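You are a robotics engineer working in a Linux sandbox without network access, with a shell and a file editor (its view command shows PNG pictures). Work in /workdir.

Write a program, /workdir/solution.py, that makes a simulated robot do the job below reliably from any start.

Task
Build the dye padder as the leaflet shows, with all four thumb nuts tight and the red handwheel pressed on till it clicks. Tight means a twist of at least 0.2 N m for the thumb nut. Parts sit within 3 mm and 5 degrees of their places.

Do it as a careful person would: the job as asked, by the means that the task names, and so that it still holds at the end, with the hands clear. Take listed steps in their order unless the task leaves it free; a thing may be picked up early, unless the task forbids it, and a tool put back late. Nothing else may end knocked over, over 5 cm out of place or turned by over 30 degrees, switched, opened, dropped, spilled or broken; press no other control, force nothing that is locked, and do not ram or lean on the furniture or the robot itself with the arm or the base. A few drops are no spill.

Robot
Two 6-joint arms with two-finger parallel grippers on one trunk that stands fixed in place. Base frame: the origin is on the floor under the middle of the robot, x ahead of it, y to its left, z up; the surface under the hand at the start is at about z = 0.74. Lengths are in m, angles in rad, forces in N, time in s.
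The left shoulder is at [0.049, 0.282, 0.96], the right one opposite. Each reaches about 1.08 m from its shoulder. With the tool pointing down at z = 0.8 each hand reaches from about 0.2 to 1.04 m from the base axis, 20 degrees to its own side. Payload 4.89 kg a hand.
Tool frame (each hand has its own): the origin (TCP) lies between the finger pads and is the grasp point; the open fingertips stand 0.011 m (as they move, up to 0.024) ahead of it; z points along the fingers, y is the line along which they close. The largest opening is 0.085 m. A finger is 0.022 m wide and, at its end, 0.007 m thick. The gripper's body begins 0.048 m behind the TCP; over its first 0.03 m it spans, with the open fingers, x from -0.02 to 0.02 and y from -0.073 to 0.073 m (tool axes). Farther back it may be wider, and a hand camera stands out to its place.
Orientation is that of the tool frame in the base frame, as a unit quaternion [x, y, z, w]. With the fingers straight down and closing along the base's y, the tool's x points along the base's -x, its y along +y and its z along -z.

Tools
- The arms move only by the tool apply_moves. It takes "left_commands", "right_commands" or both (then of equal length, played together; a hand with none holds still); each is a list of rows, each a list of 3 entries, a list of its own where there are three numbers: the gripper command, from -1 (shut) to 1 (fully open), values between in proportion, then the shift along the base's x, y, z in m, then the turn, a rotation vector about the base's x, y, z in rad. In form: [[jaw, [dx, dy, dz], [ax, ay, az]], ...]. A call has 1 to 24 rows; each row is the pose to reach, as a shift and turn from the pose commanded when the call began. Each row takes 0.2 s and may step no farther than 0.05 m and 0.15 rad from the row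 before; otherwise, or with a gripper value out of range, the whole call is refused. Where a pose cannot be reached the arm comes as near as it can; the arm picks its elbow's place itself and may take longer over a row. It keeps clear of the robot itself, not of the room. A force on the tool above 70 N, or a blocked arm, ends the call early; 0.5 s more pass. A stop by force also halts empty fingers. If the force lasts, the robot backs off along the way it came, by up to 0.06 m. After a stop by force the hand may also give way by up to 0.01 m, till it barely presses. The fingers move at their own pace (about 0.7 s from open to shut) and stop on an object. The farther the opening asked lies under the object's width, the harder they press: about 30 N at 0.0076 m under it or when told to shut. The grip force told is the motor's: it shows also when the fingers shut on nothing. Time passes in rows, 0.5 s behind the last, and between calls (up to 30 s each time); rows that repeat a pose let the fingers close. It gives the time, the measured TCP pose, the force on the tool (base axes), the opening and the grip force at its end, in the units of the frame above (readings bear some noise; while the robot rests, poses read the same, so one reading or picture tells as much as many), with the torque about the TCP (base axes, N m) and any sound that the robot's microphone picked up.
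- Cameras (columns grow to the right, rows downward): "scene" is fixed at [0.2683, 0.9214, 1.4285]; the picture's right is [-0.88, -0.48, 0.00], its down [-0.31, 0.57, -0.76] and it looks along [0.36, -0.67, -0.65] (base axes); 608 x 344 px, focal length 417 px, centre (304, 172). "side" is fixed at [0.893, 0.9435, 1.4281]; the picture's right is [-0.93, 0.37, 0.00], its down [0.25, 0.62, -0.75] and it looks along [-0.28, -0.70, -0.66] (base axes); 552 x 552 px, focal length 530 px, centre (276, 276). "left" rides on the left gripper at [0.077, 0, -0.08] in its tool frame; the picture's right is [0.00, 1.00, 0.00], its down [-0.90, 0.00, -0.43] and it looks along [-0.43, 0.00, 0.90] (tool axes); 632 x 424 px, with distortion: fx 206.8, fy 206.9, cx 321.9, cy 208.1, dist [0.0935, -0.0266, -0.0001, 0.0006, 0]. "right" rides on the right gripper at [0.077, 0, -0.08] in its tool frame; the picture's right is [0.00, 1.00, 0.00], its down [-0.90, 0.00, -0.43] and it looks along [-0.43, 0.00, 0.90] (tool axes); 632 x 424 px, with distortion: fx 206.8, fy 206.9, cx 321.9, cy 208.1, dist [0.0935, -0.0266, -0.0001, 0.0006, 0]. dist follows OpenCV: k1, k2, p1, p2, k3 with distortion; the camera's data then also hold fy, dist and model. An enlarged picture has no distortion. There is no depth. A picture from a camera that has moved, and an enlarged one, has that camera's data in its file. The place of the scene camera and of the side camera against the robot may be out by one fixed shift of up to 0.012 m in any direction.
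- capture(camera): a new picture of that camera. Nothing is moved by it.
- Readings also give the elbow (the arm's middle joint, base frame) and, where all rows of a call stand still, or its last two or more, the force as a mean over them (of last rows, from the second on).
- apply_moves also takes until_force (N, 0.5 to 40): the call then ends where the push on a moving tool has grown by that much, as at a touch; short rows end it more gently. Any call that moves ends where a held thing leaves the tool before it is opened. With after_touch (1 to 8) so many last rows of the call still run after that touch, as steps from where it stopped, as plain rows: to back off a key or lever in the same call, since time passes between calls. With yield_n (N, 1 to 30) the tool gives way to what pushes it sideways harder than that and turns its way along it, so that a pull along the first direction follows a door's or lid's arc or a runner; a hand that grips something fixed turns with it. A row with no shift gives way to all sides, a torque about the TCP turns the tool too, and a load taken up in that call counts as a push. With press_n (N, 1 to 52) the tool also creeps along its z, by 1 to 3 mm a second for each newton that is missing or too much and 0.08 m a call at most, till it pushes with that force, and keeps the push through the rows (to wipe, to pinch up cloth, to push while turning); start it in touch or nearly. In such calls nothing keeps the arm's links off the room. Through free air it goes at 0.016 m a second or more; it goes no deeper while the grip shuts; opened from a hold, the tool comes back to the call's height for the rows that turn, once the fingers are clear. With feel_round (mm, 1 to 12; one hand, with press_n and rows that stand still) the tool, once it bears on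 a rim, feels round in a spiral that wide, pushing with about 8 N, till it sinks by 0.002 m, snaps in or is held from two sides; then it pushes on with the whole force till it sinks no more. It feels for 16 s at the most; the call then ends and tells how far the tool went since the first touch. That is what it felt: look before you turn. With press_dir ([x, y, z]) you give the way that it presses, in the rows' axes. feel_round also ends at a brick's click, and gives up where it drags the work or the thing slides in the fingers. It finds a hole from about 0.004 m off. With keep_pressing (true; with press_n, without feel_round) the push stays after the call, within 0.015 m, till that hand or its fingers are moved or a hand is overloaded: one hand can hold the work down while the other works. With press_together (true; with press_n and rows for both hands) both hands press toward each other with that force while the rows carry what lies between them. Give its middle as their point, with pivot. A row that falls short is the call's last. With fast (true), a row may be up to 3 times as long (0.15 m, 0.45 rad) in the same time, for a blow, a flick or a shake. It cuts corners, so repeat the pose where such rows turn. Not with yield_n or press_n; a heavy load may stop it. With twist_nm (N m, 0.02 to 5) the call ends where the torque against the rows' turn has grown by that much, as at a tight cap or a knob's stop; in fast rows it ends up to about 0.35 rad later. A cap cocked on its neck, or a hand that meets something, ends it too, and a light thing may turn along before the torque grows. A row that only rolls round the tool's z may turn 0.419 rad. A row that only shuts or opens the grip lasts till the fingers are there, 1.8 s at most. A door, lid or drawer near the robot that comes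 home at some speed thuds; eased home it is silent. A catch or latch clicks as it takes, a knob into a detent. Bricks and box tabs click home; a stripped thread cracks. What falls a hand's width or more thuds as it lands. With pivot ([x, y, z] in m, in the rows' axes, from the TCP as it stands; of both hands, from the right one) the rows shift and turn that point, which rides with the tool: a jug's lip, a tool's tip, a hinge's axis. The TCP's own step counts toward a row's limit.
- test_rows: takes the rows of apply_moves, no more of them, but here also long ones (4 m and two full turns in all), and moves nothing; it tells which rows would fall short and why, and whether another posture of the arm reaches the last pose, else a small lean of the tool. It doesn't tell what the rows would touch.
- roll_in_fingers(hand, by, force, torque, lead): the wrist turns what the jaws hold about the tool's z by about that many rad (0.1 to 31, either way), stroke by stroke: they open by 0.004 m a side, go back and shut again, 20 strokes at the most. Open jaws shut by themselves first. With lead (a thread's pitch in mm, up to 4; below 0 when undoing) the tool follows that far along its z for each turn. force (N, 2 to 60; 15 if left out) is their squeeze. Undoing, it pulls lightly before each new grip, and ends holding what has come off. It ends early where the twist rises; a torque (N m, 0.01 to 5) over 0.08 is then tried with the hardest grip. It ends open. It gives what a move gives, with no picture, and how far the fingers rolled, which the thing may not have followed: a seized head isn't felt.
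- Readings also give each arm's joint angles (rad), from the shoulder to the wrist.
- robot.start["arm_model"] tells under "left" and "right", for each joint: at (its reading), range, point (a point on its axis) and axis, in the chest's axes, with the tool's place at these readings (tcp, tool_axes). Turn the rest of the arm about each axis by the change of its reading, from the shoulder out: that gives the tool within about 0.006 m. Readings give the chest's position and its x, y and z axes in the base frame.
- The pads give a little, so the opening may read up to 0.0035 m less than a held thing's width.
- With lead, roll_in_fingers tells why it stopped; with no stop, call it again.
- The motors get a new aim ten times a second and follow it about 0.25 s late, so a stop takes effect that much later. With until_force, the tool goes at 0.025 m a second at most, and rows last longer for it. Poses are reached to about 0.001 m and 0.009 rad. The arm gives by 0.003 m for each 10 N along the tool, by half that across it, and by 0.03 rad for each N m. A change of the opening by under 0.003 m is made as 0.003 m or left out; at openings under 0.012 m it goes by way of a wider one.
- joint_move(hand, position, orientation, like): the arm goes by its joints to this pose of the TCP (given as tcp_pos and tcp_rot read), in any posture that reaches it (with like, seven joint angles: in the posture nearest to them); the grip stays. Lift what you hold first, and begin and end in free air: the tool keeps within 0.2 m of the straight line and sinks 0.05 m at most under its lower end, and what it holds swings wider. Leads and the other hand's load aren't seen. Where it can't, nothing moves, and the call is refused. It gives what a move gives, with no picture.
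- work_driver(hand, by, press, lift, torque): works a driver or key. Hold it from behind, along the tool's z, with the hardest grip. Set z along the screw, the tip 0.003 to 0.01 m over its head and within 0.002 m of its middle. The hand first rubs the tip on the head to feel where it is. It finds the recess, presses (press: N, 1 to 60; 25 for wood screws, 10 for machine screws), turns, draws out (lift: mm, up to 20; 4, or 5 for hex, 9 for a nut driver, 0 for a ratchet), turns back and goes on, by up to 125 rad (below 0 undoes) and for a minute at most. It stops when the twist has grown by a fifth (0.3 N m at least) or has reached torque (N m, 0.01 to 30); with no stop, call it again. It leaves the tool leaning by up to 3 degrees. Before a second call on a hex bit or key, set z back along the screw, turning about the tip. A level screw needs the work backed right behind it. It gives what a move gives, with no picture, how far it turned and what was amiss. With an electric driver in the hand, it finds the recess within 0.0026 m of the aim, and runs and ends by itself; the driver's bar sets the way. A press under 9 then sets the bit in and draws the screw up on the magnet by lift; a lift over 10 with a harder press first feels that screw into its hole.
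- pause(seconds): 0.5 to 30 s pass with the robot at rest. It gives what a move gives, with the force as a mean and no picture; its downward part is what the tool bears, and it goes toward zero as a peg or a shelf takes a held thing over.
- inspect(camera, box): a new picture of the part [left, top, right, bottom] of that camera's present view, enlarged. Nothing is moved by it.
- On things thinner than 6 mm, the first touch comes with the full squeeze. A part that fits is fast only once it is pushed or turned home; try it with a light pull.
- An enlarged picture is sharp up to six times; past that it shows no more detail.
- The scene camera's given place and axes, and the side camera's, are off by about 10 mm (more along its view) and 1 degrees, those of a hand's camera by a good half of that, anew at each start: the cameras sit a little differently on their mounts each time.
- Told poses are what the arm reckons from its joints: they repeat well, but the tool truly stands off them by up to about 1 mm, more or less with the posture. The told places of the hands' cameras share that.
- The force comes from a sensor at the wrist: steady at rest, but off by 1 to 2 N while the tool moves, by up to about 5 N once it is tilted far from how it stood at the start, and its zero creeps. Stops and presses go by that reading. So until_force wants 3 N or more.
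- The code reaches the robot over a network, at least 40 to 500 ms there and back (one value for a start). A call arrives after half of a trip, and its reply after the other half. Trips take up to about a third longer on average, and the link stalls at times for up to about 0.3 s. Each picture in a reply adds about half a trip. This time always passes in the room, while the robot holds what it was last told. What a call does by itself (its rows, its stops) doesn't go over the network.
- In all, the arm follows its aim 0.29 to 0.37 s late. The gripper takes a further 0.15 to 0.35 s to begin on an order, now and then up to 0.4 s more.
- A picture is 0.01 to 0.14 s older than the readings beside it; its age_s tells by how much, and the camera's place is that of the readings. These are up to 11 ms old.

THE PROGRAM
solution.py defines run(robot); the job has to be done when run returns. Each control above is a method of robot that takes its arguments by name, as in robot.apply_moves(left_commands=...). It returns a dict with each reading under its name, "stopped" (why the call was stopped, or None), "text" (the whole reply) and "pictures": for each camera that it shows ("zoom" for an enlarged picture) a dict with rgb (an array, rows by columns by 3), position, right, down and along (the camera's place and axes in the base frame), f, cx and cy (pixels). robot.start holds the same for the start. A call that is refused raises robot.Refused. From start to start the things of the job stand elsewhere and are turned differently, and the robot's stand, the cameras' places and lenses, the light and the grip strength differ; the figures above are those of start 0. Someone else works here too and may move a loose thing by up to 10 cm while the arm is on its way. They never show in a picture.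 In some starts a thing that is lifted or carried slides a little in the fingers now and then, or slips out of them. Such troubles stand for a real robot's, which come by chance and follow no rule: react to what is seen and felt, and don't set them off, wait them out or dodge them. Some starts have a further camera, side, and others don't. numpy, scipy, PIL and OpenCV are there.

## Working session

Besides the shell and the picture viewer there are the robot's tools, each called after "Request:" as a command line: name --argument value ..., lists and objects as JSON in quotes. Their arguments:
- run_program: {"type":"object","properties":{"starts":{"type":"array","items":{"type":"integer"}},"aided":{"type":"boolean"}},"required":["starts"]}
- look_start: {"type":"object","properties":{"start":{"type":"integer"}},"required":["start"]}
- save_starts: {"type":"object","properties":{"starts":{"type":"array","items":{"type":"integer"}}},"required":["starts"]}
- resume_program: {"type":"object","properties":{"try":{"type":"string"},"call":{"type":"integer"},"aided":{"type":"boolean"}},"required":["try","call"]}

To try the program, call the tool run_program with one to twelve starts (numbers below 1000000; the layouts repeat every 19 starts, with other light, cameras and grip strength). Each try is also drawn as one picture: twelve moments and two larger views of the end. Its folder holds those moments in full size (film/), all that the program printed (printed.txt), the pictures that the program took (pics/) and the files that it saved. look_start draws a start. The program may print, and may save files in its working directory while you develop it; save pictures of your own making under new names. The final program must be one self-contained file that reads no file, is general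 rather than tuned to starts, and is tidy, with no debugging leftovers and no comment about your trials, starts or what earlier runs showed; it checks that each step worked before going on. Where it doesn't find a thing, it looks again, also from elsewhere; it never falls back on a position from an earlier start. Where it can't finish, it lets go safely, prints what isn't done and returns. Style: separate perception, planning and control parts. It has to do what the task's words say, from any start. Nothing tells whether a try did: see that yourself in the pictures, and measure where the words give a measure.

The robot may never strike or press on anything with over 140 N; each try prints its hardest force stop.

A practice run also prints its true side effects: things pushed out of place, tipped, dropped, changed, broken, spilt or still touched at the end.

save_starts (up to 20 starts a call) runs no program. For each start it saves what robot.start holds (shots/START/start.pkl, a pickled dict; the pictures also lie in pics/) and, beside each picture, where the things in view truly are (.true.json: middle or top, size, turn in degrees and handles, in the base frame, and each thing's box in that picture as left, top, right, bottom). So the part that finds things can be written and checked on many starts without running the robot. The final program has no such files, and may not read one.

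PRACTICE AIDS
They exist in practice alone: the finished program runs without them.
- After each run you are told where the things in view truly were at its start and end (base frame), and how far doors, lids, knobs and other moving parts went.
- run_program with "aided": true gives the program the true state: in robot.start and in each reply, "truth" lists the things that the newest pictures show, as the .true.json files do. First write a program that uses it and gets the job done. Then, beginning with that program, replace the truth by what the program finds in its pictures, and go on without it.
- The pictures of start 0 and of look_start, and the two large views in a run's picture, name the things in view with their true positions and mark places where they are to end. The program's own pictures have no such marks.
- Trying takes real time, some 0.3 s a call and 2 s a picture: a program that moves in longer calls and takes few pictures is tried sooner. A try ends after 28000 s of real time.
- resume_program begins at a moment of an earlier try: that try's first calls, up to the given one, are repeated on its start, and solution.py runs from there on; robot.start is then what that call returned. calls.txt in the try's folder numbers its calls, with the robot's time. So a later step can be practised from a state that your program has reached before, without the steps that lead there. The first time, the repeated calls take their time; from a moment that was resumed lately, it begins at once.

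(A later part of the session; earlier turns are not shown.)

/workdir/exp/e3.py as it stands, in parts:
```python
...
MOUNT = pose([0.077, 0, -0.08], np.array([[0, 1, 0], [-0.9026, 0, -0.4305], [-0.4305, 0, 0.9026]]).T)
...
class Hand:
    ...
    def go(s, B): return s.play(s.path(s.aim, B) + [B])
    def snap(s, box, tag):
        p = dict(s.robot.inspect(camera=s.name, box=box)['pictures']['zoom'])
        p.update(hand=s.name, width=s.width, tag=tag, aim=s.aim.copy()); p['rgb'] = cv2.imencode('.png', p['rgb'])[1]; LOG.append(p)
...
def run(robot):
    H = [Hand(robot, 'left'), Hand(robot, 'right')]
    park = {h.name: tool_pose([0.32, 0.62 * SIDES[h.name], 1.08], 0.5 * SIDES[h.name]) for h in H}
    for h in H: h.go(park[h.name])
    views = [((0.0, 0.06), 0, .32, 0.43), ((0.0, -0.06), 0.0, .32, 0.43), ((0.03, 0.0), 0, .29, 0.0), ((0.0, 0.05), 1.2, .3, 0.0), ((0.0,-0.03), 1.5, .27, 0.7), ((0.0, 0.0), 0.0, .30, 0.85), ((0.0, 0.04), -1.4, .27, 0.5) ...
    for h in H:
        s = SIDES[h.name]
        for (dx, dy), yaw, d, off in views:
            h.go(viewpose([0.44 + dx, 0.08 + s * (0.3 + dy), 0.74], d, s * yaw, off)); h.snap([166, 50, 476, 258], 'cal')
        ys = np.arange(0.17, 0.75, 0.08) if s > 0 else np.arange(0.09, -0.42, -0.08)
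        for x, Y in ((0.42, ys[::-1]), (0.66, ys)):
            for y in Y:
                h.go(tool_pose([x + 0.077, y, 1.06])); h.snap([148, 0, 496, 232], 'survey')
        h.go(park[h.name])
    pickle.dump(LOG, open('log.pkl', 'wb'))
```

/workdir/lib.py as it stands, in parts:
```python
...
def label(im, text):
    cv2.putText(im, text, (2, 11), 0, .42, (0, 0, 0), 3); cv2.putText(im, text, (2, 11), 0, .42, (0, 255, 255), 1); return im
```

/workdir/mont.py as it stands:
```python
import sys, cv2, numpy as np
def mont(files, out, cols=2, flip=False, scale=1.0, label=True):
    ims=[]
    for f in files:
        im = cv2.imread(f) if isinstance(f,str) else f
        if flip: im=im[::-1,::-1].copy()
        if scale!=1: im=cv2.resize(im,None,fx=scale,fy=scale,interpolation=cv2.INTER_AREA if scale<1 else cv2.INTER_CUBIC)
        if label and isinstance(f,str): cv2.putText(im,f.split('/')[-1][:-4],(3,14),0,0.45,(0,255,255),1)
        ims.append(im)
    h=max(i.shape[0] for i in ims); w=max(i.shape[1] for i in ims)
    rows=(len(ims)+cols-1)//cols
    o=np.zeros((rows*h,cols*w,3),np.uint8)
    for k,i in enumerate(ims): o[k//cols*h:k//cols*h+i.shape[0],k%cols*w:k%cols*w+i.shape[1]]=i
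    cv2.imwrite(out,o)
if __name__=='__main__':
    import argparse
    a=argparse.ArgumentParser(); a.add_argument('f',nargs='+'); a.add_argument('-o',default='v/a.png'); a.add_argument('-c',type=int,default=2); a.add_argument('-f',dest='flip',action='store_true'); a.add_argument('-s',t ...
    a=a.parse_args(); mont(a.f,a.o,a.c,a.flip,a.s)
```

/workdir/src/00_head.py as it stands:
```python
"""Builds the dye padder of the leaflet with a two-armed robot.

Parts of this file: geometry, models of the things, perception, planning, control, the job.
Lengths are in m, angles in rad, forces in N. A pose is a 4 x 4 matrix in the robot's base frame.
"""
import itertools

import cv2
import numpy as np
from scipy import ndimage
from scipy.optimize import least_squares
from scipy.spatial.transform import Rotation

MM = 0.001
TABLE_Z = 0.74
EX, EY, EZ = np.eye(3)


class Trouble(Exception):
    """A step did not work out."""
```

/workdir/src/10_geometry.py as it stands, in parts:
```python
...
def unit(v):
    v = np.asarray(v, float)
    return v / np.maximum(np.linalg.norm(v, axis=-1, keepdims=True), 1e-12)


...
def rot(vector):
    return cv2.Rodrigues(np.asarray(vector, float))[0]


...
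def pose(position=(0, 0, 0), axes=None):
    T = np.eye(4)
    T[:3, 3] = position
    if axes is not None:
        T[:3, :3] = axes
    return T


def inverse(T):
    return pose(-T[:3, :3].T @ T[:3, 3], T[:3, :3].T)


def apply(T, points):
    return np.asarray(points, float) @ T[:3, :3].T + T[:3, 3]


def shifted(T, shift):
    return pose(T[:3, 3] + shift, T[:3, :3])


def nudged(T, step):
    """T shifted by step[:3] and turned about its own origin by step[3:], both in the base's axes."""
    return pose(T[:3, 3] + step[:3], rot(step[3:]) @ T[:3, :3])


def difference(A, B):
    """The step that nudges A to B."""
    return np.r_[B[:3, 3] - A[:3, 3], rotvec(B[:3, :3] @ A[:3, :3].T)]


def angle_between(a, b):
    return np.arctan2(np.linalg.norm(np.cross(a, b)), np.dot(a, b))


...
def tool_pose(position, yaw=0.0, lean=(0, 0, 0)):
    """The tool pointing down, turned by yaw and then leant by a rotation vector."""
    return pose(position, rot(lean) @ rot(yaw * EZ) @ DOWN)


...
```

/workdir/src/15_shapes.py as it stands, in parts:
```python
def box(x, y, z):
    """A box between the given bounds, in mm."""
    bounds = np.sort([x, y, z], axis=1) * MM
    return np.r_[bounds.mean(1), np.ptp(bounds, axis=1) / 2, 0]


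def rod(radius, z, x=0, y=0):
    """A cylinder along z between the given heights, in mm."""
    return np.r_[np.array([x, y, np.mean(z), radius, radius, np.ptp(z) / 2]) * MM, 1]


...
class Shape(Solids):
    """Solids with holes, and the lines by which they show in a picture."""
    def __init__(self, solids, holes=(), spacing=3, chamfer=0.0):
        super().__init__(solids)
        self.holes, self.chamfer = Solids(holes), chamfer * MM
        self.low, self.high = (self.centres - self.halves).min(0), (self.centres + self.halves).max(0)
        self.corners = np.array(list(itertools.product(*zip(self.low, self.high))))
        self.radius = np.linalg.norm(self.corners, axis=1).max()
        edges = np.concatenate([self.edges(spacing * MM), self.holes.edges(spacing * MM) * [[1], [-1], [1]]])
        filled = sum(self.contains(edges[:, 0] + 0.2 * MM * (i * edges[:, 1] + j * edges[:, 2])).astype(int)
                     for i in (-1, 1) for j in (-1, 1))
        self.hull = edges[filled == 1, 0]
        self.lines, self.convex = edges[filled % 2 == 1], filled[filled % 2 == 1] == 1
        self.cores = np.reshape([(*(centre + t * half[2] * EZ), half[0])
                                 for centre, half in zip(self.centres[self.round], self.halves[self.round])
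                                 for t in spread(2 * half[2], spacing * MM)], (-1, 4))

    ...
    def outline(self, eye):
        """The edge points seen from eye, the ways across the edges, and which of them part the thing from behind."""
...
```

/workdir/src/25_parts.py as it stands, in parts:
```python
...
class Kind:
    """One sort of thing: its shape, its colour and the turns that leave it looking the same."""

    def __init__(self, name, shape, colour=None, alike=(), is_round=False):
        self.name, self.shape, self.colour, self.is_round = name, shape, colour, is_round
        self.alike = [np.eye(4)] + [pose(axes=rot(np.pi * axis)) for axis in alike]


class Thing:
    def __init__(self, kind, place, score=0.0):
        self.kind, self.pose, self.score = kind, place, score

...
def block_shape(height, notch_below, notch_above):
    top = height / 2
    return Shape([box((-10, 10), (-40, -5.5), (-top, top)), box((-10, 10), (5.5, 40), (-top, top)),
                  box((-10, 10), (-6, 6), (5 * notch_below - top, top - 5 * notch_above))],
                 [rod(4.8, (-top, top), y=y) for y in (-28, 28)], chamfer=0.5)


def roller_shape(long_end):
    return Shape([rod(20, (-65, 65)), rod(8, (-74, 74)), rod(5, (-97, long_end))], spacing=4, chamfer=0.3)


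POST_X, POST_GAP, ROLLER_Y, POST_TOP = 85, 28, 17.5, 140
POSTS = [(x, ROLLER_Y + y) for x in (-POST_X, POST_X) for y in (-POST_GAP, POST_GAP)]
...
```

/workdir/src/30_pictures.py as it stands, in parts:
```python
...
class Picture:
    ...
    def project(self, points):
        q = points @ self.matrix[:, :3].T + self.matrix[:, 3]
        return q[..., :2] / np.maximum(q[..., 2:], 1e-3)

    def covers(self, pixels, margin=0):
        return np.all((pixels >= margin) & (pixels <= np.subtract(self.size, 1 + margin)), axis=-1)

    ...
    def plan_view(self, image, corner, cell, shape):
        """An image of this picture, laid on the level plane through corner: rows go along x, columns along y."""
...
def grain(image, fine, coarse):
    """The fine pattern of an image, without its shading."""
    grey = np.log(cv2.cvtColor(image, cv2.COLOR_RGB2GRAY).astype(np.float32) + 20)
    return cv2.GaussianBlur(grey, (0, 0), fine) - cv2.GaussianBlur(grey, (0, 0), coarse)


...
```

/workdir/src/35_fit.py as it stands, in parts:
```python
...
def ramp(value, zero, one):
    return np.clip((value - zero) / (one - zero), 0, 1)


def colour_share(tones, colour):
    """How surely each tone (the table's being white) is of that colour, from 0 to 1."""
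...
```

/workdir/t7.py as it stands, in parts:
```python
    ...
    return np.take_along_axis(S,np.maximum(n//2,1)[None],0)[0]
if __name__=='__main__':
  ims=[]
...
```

View /workdir/v/a.png

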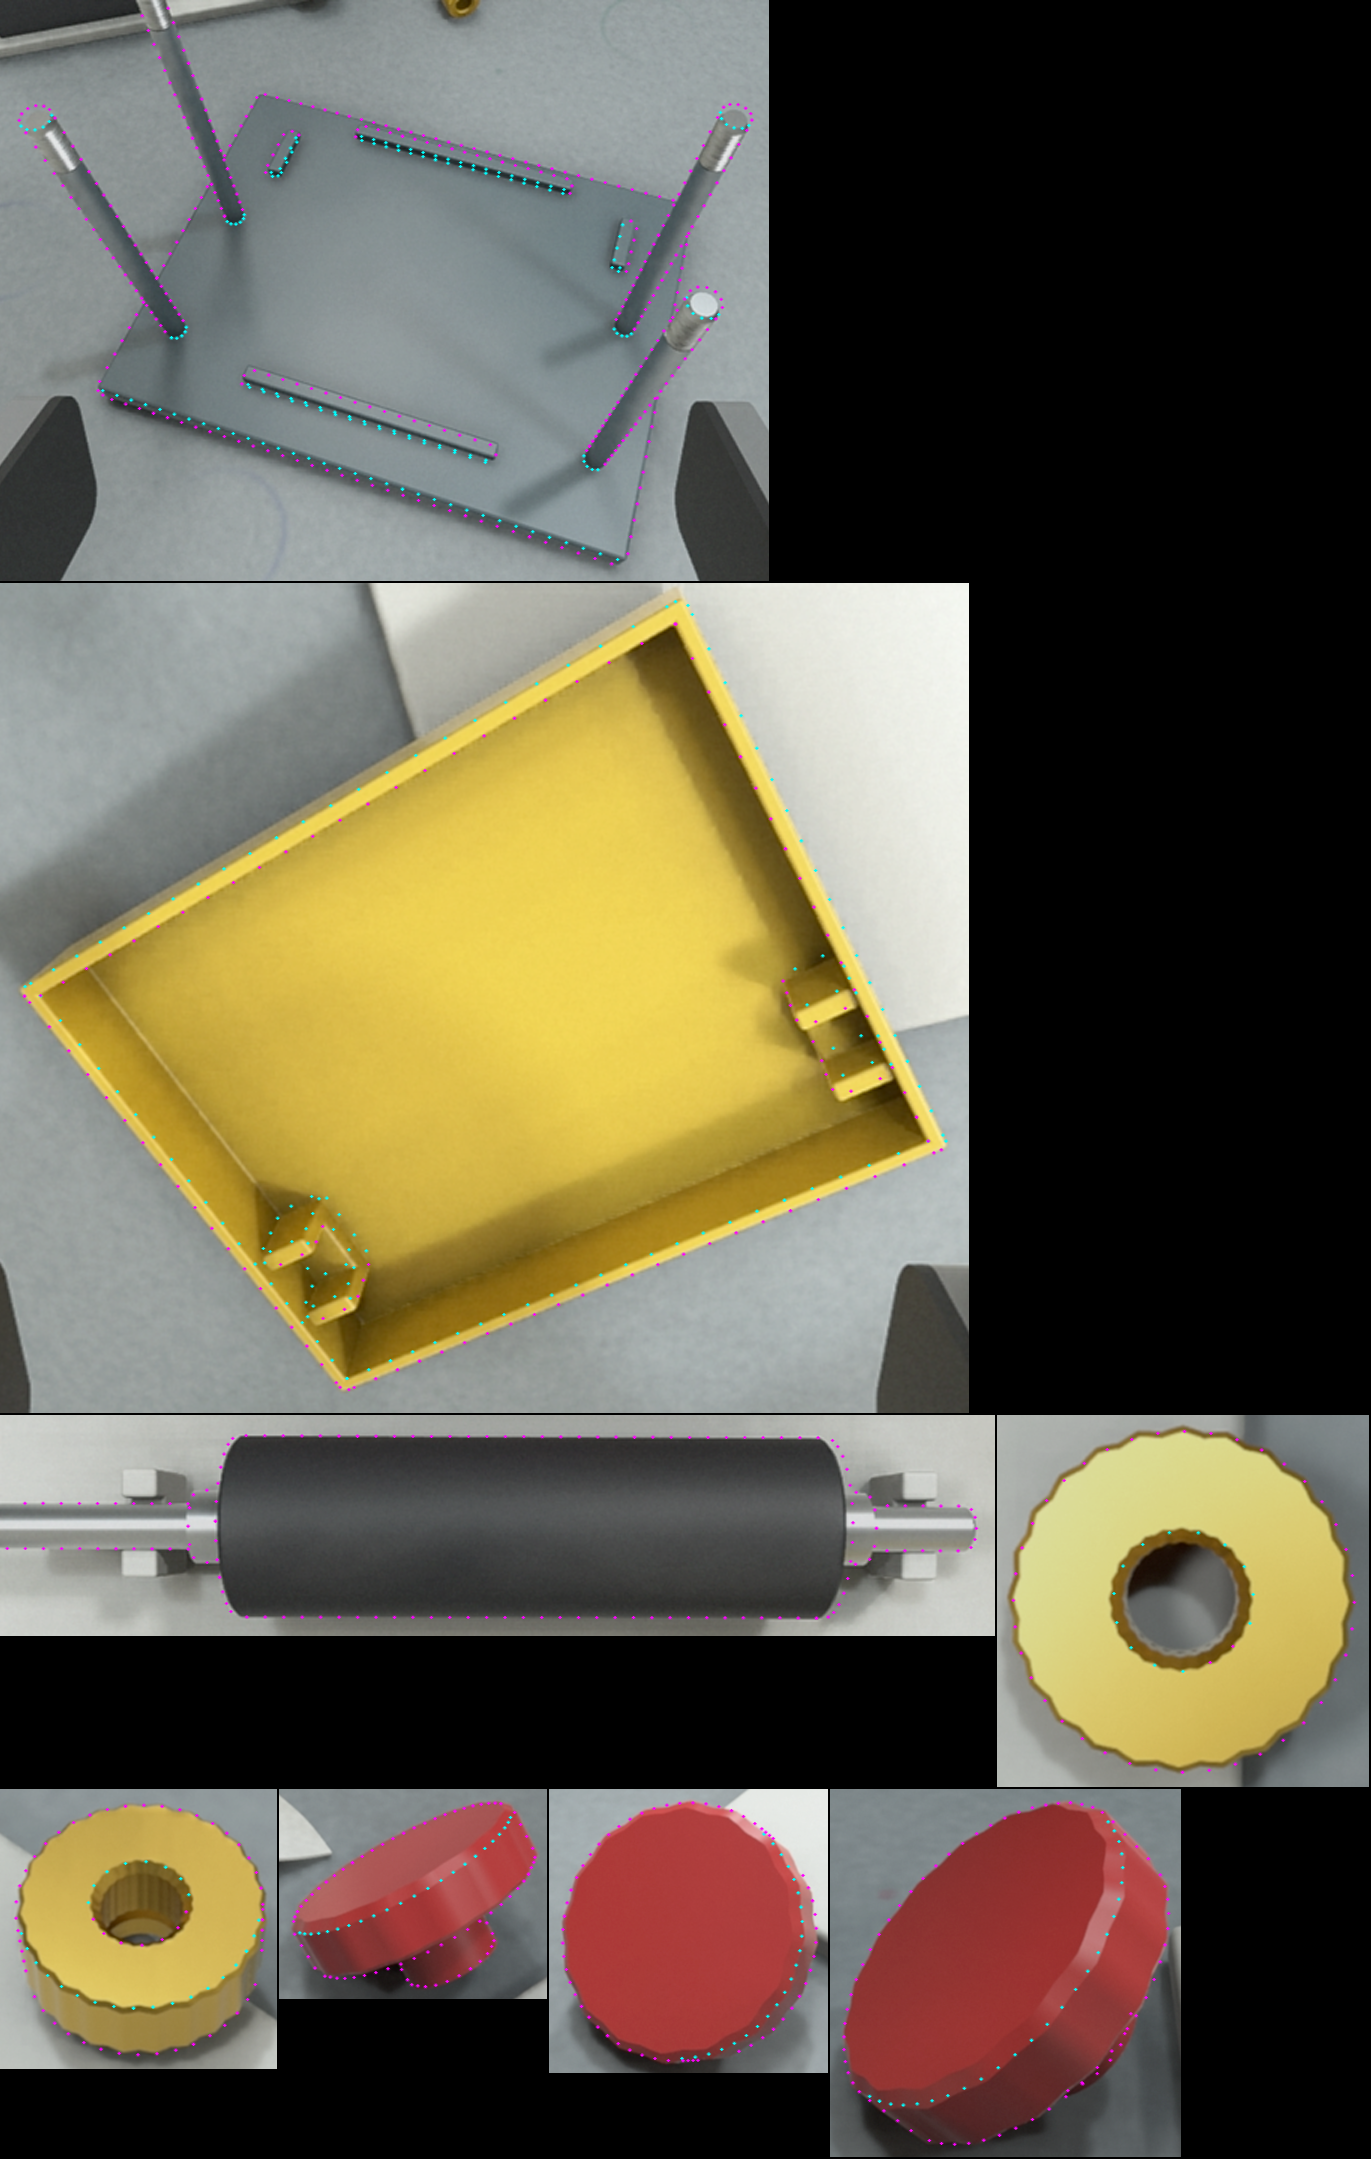

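```bash
cd /workdir && cat > src/38_find.py <<'EOF'


# ---------------------------------------------------------------------------------------------
# Perception: finding things on the table
# ---------------------------------------------------------------------------------------------

MAP_CORNER, MAP_CELL, MAP_SHAPE = np.array([0.15, -0.6, TABLE_Z]), 2.5 * MM, (400, 620)
MAP_POINTS = MAP_CORNER + MAP_CELL * np.moveaxis(np.indices(MAP_SHAPE + (1,))[..., 0], 0, -1)
GOOD_SCORE = 0.55


def map_cells(points):
    cells = np.rint((points[..., :2] - MAP_CORNER[:2]) / MAP_CELL).astype(int)
    return np.clip(cells[..., 0], 0, MAP_SHAPE[0] - 1), np.clip(cells[..., 1], 0, MAP_SHAPE[1] - 1)


def stereo_points(first, second):
    """Points on what two pictures show whose cameras stood side by side along y."""
    first, second = sorted((first, second), key=lambda p: p.eye[1])
    cell, shape = 1.25 * MM, (480, 760)
    corner = np.r_[first.eye[:2] - [0.15, 0.45], TABLE_Z]
    (a, a_seen), (b, b_seen) = (p.plan_view(p.rgb, corner, cell, shape) for p in (first, second))
    a, b = (np.clip(128 + 900 * grain(image, 0.7, 6), 0, 255).astype(np.uint8) for image in (a, b))
    matcher = cv2.StereoSGBM_create(-64, 240, 7, P1=400, P2=3200, disp12MaxDiff=1, preFilterCap=31, uniquenessRatio=12,
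                                    speckleWindowSize=60, speckleRange=1, mode=cv2.STEREO_SGBM_MODE_SGBM_3WAY)
    slip = matcher.compute(a, b) / 16
    i, j = np.nonzero((slip > -50) & a_seen)
    shared = b_seen[i, np.clip(np.rint(j - slip[i, j]).astype(int), 0, shape[1] - 1)]
    i, j = i[shared], j[shared]
    ground = corner + cell * np.c_[i, j, 0 * i]
    rise = slip[i, j] * cell / (second.eye[1] - first.eye[1] + slip[i, j] * cell)
    return ground + (first.eye - ground) * rise[:, None]


def height_map(pairs):
    """The height of each map cell that at least two pairs of pictures agree on; zero where they do not."""
    layers = np.zeros((len(pairs),) + MAP_SHAPE, np.float32)
    for layer, pair in zip(layers, pairs):
        points = stereo_points(*pair)
        np.maximum.at(layer, map_cells(points), points[:, 2])
    layers = -np.sort(-layers, axis=0)
    return np.take_along_axis(layers, np.maximum((layers > 0).sum(0) // 2, 1)[None], axis=0)[0]


def best_views(pictures, point, count=6):
    """A few of the pictures that show the point, from ways as different as can be."""
    pictures = [p for p in pictures if p.covers(p.project(point), 10)]
    sights = np.reshape([unit(p.eye - point) for p in pictures], (-1, 3))
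    chosen = list(np.argsort(-sights[:, 2])[:1])
    while len(chosen) < min(count, len(pictures)):
        chosen.append(np.argmin((sights @ sights[chosen].T).max(1) - 0.1 * sights[:, 2]))
    return [pictures[n] for n in dict.fromkeys(chosen)]


def colour_votes(pictures, shares, corner, shape):
    """For each map cell from corner on: the part of the pictures showing it that have the colour there."""
    total, count = np.zeros(shape, np.float32), np.zeros(shape, np.float32)
    for picture, share in zip(pictures, shares):
        values, seen = picture.plan_view(share, corner, MAP_CELL, shape)
        total += values * seen
        count += seen
    return total / np.maximum(count, 2)


def guesses(kind, votes, corner):
    """For each way that the kind can lie: its best pose in a block of votes, and how well that fills them."""
    lines = kind.shape.lines[kind.shape.convex]
    lines = lines[::max(1, len(lines) // 70)]
    outward = unit(lines[:, 1] + lines[:, 2])
    probes = np.r_[lines[:, 0] - 2.5 * MM * outward, lines[:, 0] + 3.5 * MM * outward]
    sign = np.repeat([1.0, -1.0], len(lines)) / len(lines)
    pad = int(kind.shape.radius / MAP_CELL) + 4
    padded = np.pad(votes, pad)
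    strides = np.array(padded.strides) // padded.itemsize
    found = []
    for rest in kind.rests:
        height = -(kind.shape.hull @ rest[2]).min()
        solid = ndimage.uniform_filter(votes[:, :, int(height / MAP_CELL):][:, :, :4].max(2), 5)
        depth = ndimage.distance_transform_edt(solid > 0.5)
        spots = np.argwhere((depth > 0) & (depth >= min(0.7 * depth.max(), depth.max() - 1)))
        spots = spots[::max(1, len(spots) // 150)]
        if not len(spots):
            continue
        cells = np.concatenate([np.c_[spots, np.full(len(spots), round(height / MAP_CELL) + up)] for up in (0, 2, 3)])
        upright = kind.is_round and abs(rest[2, 2]) > 0.99
        options = []
        for yaw in np.linspace(0, 2 * np.pi, 1 if upright else max(12, int(kind.shape.radius / MM)), endpoint=False):
            turn = rot(yaw * EZ) @ rest
            offsets = np.rint(probes @ turn.T / MAP_CELL).astype(int) @ strides
            fill = padded.ravel()[((cells + pad) @ strides)[:, None] + offsets] @ sign
            options.append((fill.max(), Thing(kind, pose(corner + MAP_CELL * cells[fill.argmax()], turn))))
        found.append(max(options, key=lambda option: option[0]))
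    return found


def both_ways(thing):
    """The thing as it is and, unless that looks the same, turned half round the vertical."""
    turned = Thing(thing.kind, nudged(thing.pose, np.r_[0, 0, 0, np.pi * EZ]))
    return [thing] if misfit(turned, thing.pose)[1] < 0.3 else [thing, turned]


def misfit(thing, place):
    """How far and by what angle a thing is off a pose, counting poses that look the same as one."""
    options = [thing.pose @ alike for alike in thing.kind.alike]
    angles = [angle_between(T[:3, 2], place[:3, 2]) if thing.kind.is_round else np.linalg.norm(difference(T, place)[3:])
              for T in options]
    return np.linalg.norm(thing.position - place[:3, 3]), min(angles)


def explain_blob(kinds, votes, corner, pictures, screens):
    """The things that make up one patch of colour, taken out of its votes one after the other."""
    points = corner + MAP_CELL * np.moveaxis(np.indices(votes.shape), 0, -1)
    found = []
    for _ in range(5):
        options = [option for kind in kinds for option in guesses(kind, votes, corner)]
        top = max((fill for fill, _ in options), default=0)
        if top < 0.15:
            break
        best = max((fit(way, best_views(pictures, way.position), screens + found)
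                    for fill, guess in options if fill > 0.6 * top for way in both_ways(guess)), key=lambda t: t.score)
        if best.score < 0.4:
            break
        found.append(best)
        taken = np.all(np.abs(apply(inverse(best.pose), points) - best.kind.shape.middle) < best.kind.shape.half + 4 * MM, -1)
        votes = votes * ~taken.any(2, keepdims=True)
    return found


def find_coloured(kinds, pictures, region, screens):
    """Things of the given kinds, all of one colour, within a region of the map."""
    shares = [colour_share(p.rgb / p.white.astype(np.float32), kinds[0].colour).astype(np.float32) for p in pictures]
    seeds = np.max([colour_votes(pictures, shares, MAP_CORNER + up * MM * EZ, MAP_SHAPE) for up in (10, 20, 35)], axis=0)
    labels, _ = ndimage.label(ndimage.binary_dilation(ndimage.binary_opening((seeds > 0.6) & region), iterations=3))
    found = []
    for number, window in enumerate(ndimage.find_objects(labels), 1):
        inside, corner = labels[window] == number, MAP_POINTS[window][0, 0]
        near = [n for n, p in enumerate(pictures) if p.covers(p.project(MAP_POINTS[window][::4, ::4])).any()]
        votes = np.stack([colour_votes([pictures[n] for n in near], [shares[n] for n in near],
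                                       corner + up * MAP_CELL * EZ, inside.shape) for up in range(38)], axis=2)
        fitting = [k for k in kinds if inside.sum() * MAP_CELL ** 2 > 2 * np.prod(np.sort(k.shape.half)[::2])]
        found += explain_blob(fitting, ramp(votes, 0.4, 0.9) * inside[..., None], corner, pictures, screens + found)
    return found


def edge_field(pictures, height):
    """For each map cell at that height: the strength of its edge, along twice the edge's angle."""
    total, count = np.zeros(MAP_SHAPE + (2,), np.float32), np.zeros(MAP_SHAPE, np.float32)
    fine = tuple(2 * n for n in MAP_SHAPE)
    for picture in pictures:
        grey = np.log(cv2.cvtColor(picture.rgb, cv2.COLOR_RGB2GRAY).astype(np.float32) + 20)
        view, seen = picture.plan_view(grey, MAP_CORNER + [-MAP_CELL / 4, -MAP_CELL / 4, height], MAP_CELL / 2, fine)
        x, y = cv2.Sobel(view, -1, 0, 1, scale=0.25), cv2.Sobel(view, -1, 1, 0, scale=0.25)
        field = np.dstack([x * x - y * y, 2 * x * y]) / (x * x + y * y + 0.06 ** 2)[..., None]
        total += cv2.resize(field, MAP_SHAPE[::-1], interpolation=cv2.INTER_AREA) * seen[::2, ::2, None]
        count += seen[::2, ::2]
    return cv2.GaussianBlur(total / np.maximum(count, 2)[..., None], (0, 0), 0.7)


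def find_by_edges(kind, field, height, pictures, region, screens, tries):
    """Things of a kind that has no colour of its own, lying level with its outline at the field's height."""
    rest = kind.rests[0]
    points, across, _ = kind.shape.outline(10 * rest[2])
    points, across = points @ rest.T, across @ rest.T
    top = np.median(points[:, 2])
    points, across = (column[np.abs(points[:, 2] - top) < 7 * MM] for column in (points, across))
    half = int(np.linalg.norm(points[:, :2], axis=1).max() / MAP_CELL) + 2
    yaws = np.linspace(0, np.pi, 2 * half, endpoint=False)
    best, best_yaw = np.zeros(MAP_SHAPE, np.float32), np.zeros(MAP_SHAPE)
    for yaw in yaws:
        cells = np.rint(points @ rot(yaw * EZ).T / MAP_CELL).astype(int) + half
        angles = 2 * (np.arctan2(across[:, 1], across[:, 0]) + yaw)
        template = np.zeros((2 * half + 1, 2 * half + 1, 2), np.float32)
        template[cells[:, 0], cells[:, 1]] = np.c_[np.cos(angles), np.sin(angles)]
        likeness = cv2.matchTemplate(np.pad(field, ((half, half), (half, half), (0, 0))), template, cv2.TM_CCORR)
        best_yaw[likeness > best] = yaw
        best = np.maximum(best, likeness)
    best *= region
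    peaks = np.argwhere((best == ndimage.maximum_filter(best, 7)) & (best > 0))
    leeway, found = FREE if kind.is_round else FLAT, []
    for i, j in sorted(peaks.tolist(), key=lambda cell: -best[tuple(cell)])[:tries]:
        place = pose(MAP_POINTS[i, j] + (height - top) * EZ, rot(best_yaw[i, j] * EZ) @ rest)
        views = best_views(pictures, place[:3, 3])
        found += [fit(way, views, screens, (8, 4, 2), leeway) for way in both_ways(Thing(kind, place))]
    return found
EOF
python3 - <<'EOF'
s=open('/workdir/src/25_parts.py').read()
s=s.replace('''    def __init__(self, name, shape, colour=None, alike=(), is_round=False):
        self.name, self.shape, self.colour, self.is_round = name, shape, colour, is_round
''','''    def __init__(self, name, shape, rests, colour=None, alike=(), is_round=False):
        self.name, self.shape, self.rests, self.colour, self.is_round = name, shape, rests, colour, is_round
''')
a=s.index('POST_X, POST_GAP')
s=s[:a]+'''UPRIGHT, ON_SIDE, ON_END, UPSIDE_DOWN = np.eye(3), rot(np.pi / 2 * EY), rot(np.pi / 2 * EX), rot(np.pi * EY)
BLOCK_RESTS = [UPRIGHT, ON_SIDE, UPSIDE_DOWN, ON_END]
POST_X, POST_GAP, ROLLER_Y, POST_TOP, PLATE = 85, 28, 17.5, 140, 12
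POSTS = [(x, ROLLER_Y + y) for x in (-POST_X, POST_X) for y in (-POST_GAP, POST_GAP)]
SEAT_Y = -29

BASE = Kind("base", Shape(
    [box((-103, 103), (-77.5, 77.5), (0, PLATE))]
    + [box((-50, 50), y, (PLATE, PLATE + 3)) for y in ((53, 58), (-71, -66))]
    + [box((side * 75, side * 80), (-58, -35), (PLATE, PLATE + 3)) for side in (-1, 1)]
    + [rod(4, (PLATE, POST_TOP), x, y) for x, y in POSTS], spacing=6), [UPRIGHT])
TRAY = Kind("tray", Shape([box((-135, 135), (-140, 140), (0, 8))], spacing=12), [UPRIGHT], alike=[EZ])
TROUGH = Kind("trough", Shape(
    [box((-73, 73), (-58, 58), (-12, -9))]
    + [solid for side in (-1, 1) for solid in (
        box((-73, 73), (side * 55, side * 58), (-9, 12)), box((side * 70, side * 73), (-58, 58), (-9, 12)),
        box((side * 58, side * 70), (SEAT_Y - 10.5, SEAT_Y - 6.5), (-9, 9)),
        box((side * 58, side * 70), (SEAT_Y + 6.5, SEAT_Y + 10.5), (-9, 9)),
        box((side * 58, side * 70), (SEAT_Y - 6.5, SEAT_Y + 6.5), (-9, -3)))], spacing=6), [UPRIGHT], "yellow")
BAR = Kind("dip bar", Shape([rod(6, (-68, 68))], spacing=4), [ON_SIDE], None, [EX], True)
BOTTOM_BLOCK = Kind("bottom block", block_shape(36, False, True), BLOCK_RESTS, "black", [EZ])
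DOUBLE_BLOCK = Kind("double block", block_shape(40, True, True), [UPRIGHT, ON_SIDE, ON_END], "blue", [EX, EY, EZ])
CAP_BLOCK = Kind("cap block", block_shape(18, True, False), BLOCK_RESTS, "green", [EZ])
BLACK_ROLLER = Kind("black roller", roller_shape(118), [ON_SIDE], "black", [], True)
ORANGE_ROLLER = Kind("orange roller", roller_shape(97), [ON_SIDE], "orange", [EX], True)
BUFFER = Kind("spring buffer", Shape([rod(9, (-10, 10))], [rod(5, (-10, 10))], 2, 0.5),
              [UPRIGHT, ON_SIDE], "yellow", [EX], True)
NUT = Kind("thumb nut", Shape([rod(12.8, (-5, 5)), rod(8, (-9, -5))], [rod(5, (-9, 5))], 2, 0.5),
           [UPRIGHT, ON_SIDE, UPSIDE_DOWN, rot(0.8 * EY)], "yellow", [], True)
WHEEL = Kind("handwheel", Shape([rod(27.5, (-6, 6)), rod(11, (-20, -6))], [rod(5.2, (-20, -6))], 3, 1.0),
             [UPRIGHT, ON_SIDE, UPSIDE_DOWN, rot(0.68 * EY)], "red", [], True)
COUNTS = {TROUGH: 1, BAR: 1, BOTTOM_BLOCK: 2, BLACK_ROLLER: 1, DOUBLE_BLOCK: 2, ORANGE_ROLLER: 1, CAP_BLOCK: 2,
          BUFFER: 4, NUT: 4, WHEEL: 1}
'''
s=s.replace('rod(20, (-65, 65))','rod(20, (-64, 64))')
open('/workdir/src/25_parts.py','w').write(s)
s=open('/workdir/src/15_shapes.py').read()
s=s.replace('''        self.low, self.high = (self.centres - self.halves).min(0), (self.centres + self.halves).max(0)
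        self.corners = np.array(list(itertools.product(*zip(self.low, self.high))))
''','''        low, high = (self.centres - self.halves).min(0), (self.centres + self.halves).max(0)
        self.middle, self.half = (low + high) / 2, (high - low) / 2
        self.corners = np.array(list(itertools.product(*zip(low, high))))
''')
open('/workdir/src/15_shapes.py','w').write(s)
EOF
cat > t8.py <<'EOF'
from lib import *
def detect(S):
    t0=time.time()
    H=height_map([(a,b) for a,b in zip(S,S[1:]) if abs(a.eye[0]-b.eye[0])<0.01 and abs(a.eye[1]-b.eye[1])<0.12])
    lab,_=ndimage.label(ndimage.binary_opening(abs(H-TABLE_Z)<0.004,iterations=2)); big=lab==np.argmax(np.bincount(lab.ravel())[1:])+1
    region=cv2.fillConvexPoly(np.zeros(MAP_SHAPE,np.uint8),cv2.convexHull(cv2.findNonZero(big.astype(np.uint8))),1)>0
    t1=time.time(); F=[]
    for c in ('yellow','black','blue','green','orange','red'):
        F+=find_coloured([k for k in COUNTS if k.colour==c],S,region,[])
    t2=time.time()
    E=edge_field(S,0.010)
    F+=find_by_edges(BASE,E,0.012,S,region,F,4)
    F+=find_by_edges(TRAY,E,0.008,S,region,F,6)
    F+=find_by_edges(BAR,edge_field(S,0.014),0.014,S,region,F,15)
    print('times %.1f %.1f %.1f'%(t1-t0,t2-t1,time.time()-t2))
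    return F
if __name__=='__main__':
  for s in map(int,sys.argv[1:]):
    S=pictures('008',s,'survey'); F=detect(S)
    for k in list(COUNTS)+[BASE,TRAY]:
        print(s,k.name,' | '.join('%.2f (%.0f %.0f %.1f) %.0f'%(t.score,*t.position*1000,np.degrees(angle_between(t.pose[:3,2],EZ))) for t in sorted([t for t in F if t.kind is k],key=lambda t:-t.score)[:COUNTS.get(k,1)+2]))
EOF
python3 t8.py 0 5
```

```text
times 2.2 7.2 9.1
0 trough 0.86 (828 610 759.3) 5
0 dip bar 0.83 (860 395 743.1) 90 | 0.83 (834 662 753.0) 84 | 0.83 (867 361 727.0) 104
0 bottom block 0.85 (791 95 748.8) 90 | 0.85 (666 -198 765.4) 1 | 0.77 (736 945 750.6) 64 | 0.49 (321 -463 778.2) 83
0 black roller 0.67 (638 551 770.4) 90
0 double block 0.83 (755 -40 767.5) 0 | 0.83 (768 -89 767.4) 0
0 orange roller 0.74 (571 551 769.9) 90
0 cap block 0.89 (767 -189 756.8) 0 | 0.87 (767 -139 756.9) 1
0 spring buffer 0.90 (780 9 756.9) 1 | 0.90 (627 49 756.9) 0 | 0.89 (558 60 756.8) 0 | 0.89 (723 61 756.9) 1 | 0.54 (866 116 770.5) 59
0 thumb nut 0.88 (621 -58 756.3) 1 | 0.86 (635 8 756.6) 3 | 0.86 (640 -104 756.6) 3 | 0.84 (552 -36 756.6) 1 | 0.65 (874 291 767.9) 71 | 0.60 (888 310 764.6) 113
0 handwheel 0.84 (524 -178 761.9) 39
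0 base 0.80 (584 237 740.0) 0 | 0.43 (584 237 739.7) 0 | 0.27 (827 614 736.7) 0
0 tray 0.86 (683 -64 737.4) 0 | 0.83 (682 551 738.4) 0 | 0.56 (722 551 739.3) 0
times 2.0 7.6 9.3
5 trough 0.86 (784 626 761.0) 1
5 dip bar 0.95 (847 631 751.5) 100 | 0.87 (546 607 759.7) 88 | 0.86 (547 624 757.1) 95
5 bottom block 0.80 (768 104 767.0) 0 | 0.74 (768 54 766.8) 1
5 black roller 0.71 (634 600 770.9) 90
5 double block 0.75 (794 -96 768.3) 1 | 0.72 (768 4 769.4) 1
5 orange roller 0.73 (567 602 770.6) 90
5 cap block 0.82 (731 -172 754.1) 9 | 0.80 (684 -96 756.9) 1
5 spring buffer 0.82 (846 635 742.9) 25 | 0.81 (581 -48 758.6) 1 | 0.77 (603 90 758.2) 1 | 0.74 (532 -6 749.2) 92 | 0.56 (694 140 748.3) 7 | 0.49 (877 203 775.2) 61
5 thumb nut 0.99 (844 580 743.9) 96 | 0.98 (844 610 738.7) 179 | 0.83 (676 -150 756.6) 1 | 0.81 (844 687 748.2) 107 | 0.78 (559 52 757.6) 2 | 0.75 (698 63 758.3) 5
5 handwheel 0.80 (561 -184 762.0) 39
5 base 0.52 (722 343 738.9) 0 | 0.49 (719 335 737.7) 0 | 0.49 (720 349 740.9) 0
5 tray 0.90 (678 599 739.6) 0 | 0.84 (683 -20 737.7) 0 | 0.70 (716 599 739.7) 0
```

```bash
cd /workdir && python3 - <<'EOF'
s=open('exp/e3.py').read()
a=s.index("        ys = np.arange"); b=s.index("        h.go(park[h.name])\n    pickle")
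s=s[:a]+'''        ys = np.arange(0.2, 0.75, 0.1) if s > 0 else np.arange(0.1, -0.35, -0.1)
        for x, lean, Y in ((0.37, 0, ys[::-1]), (0.56, 0, ys), (0.68, 0.3, ys[::-1])):
            for y in Y:
                T = tool_pose([0, 0, 0], 0, -lean * EY); h.go(shifted(T, np.array([x, y, 1.14]) - (T @ MOUNT)[:3, 3])); h.snap([148, 0, 496, 232], 'survey')
'''+s[b:]
open('exp/e3.py','w').write(s)
EOF
cat src/00_head.py src/10_geometry.py exp/e3.py > solution.py
```

```text
(no output)
```

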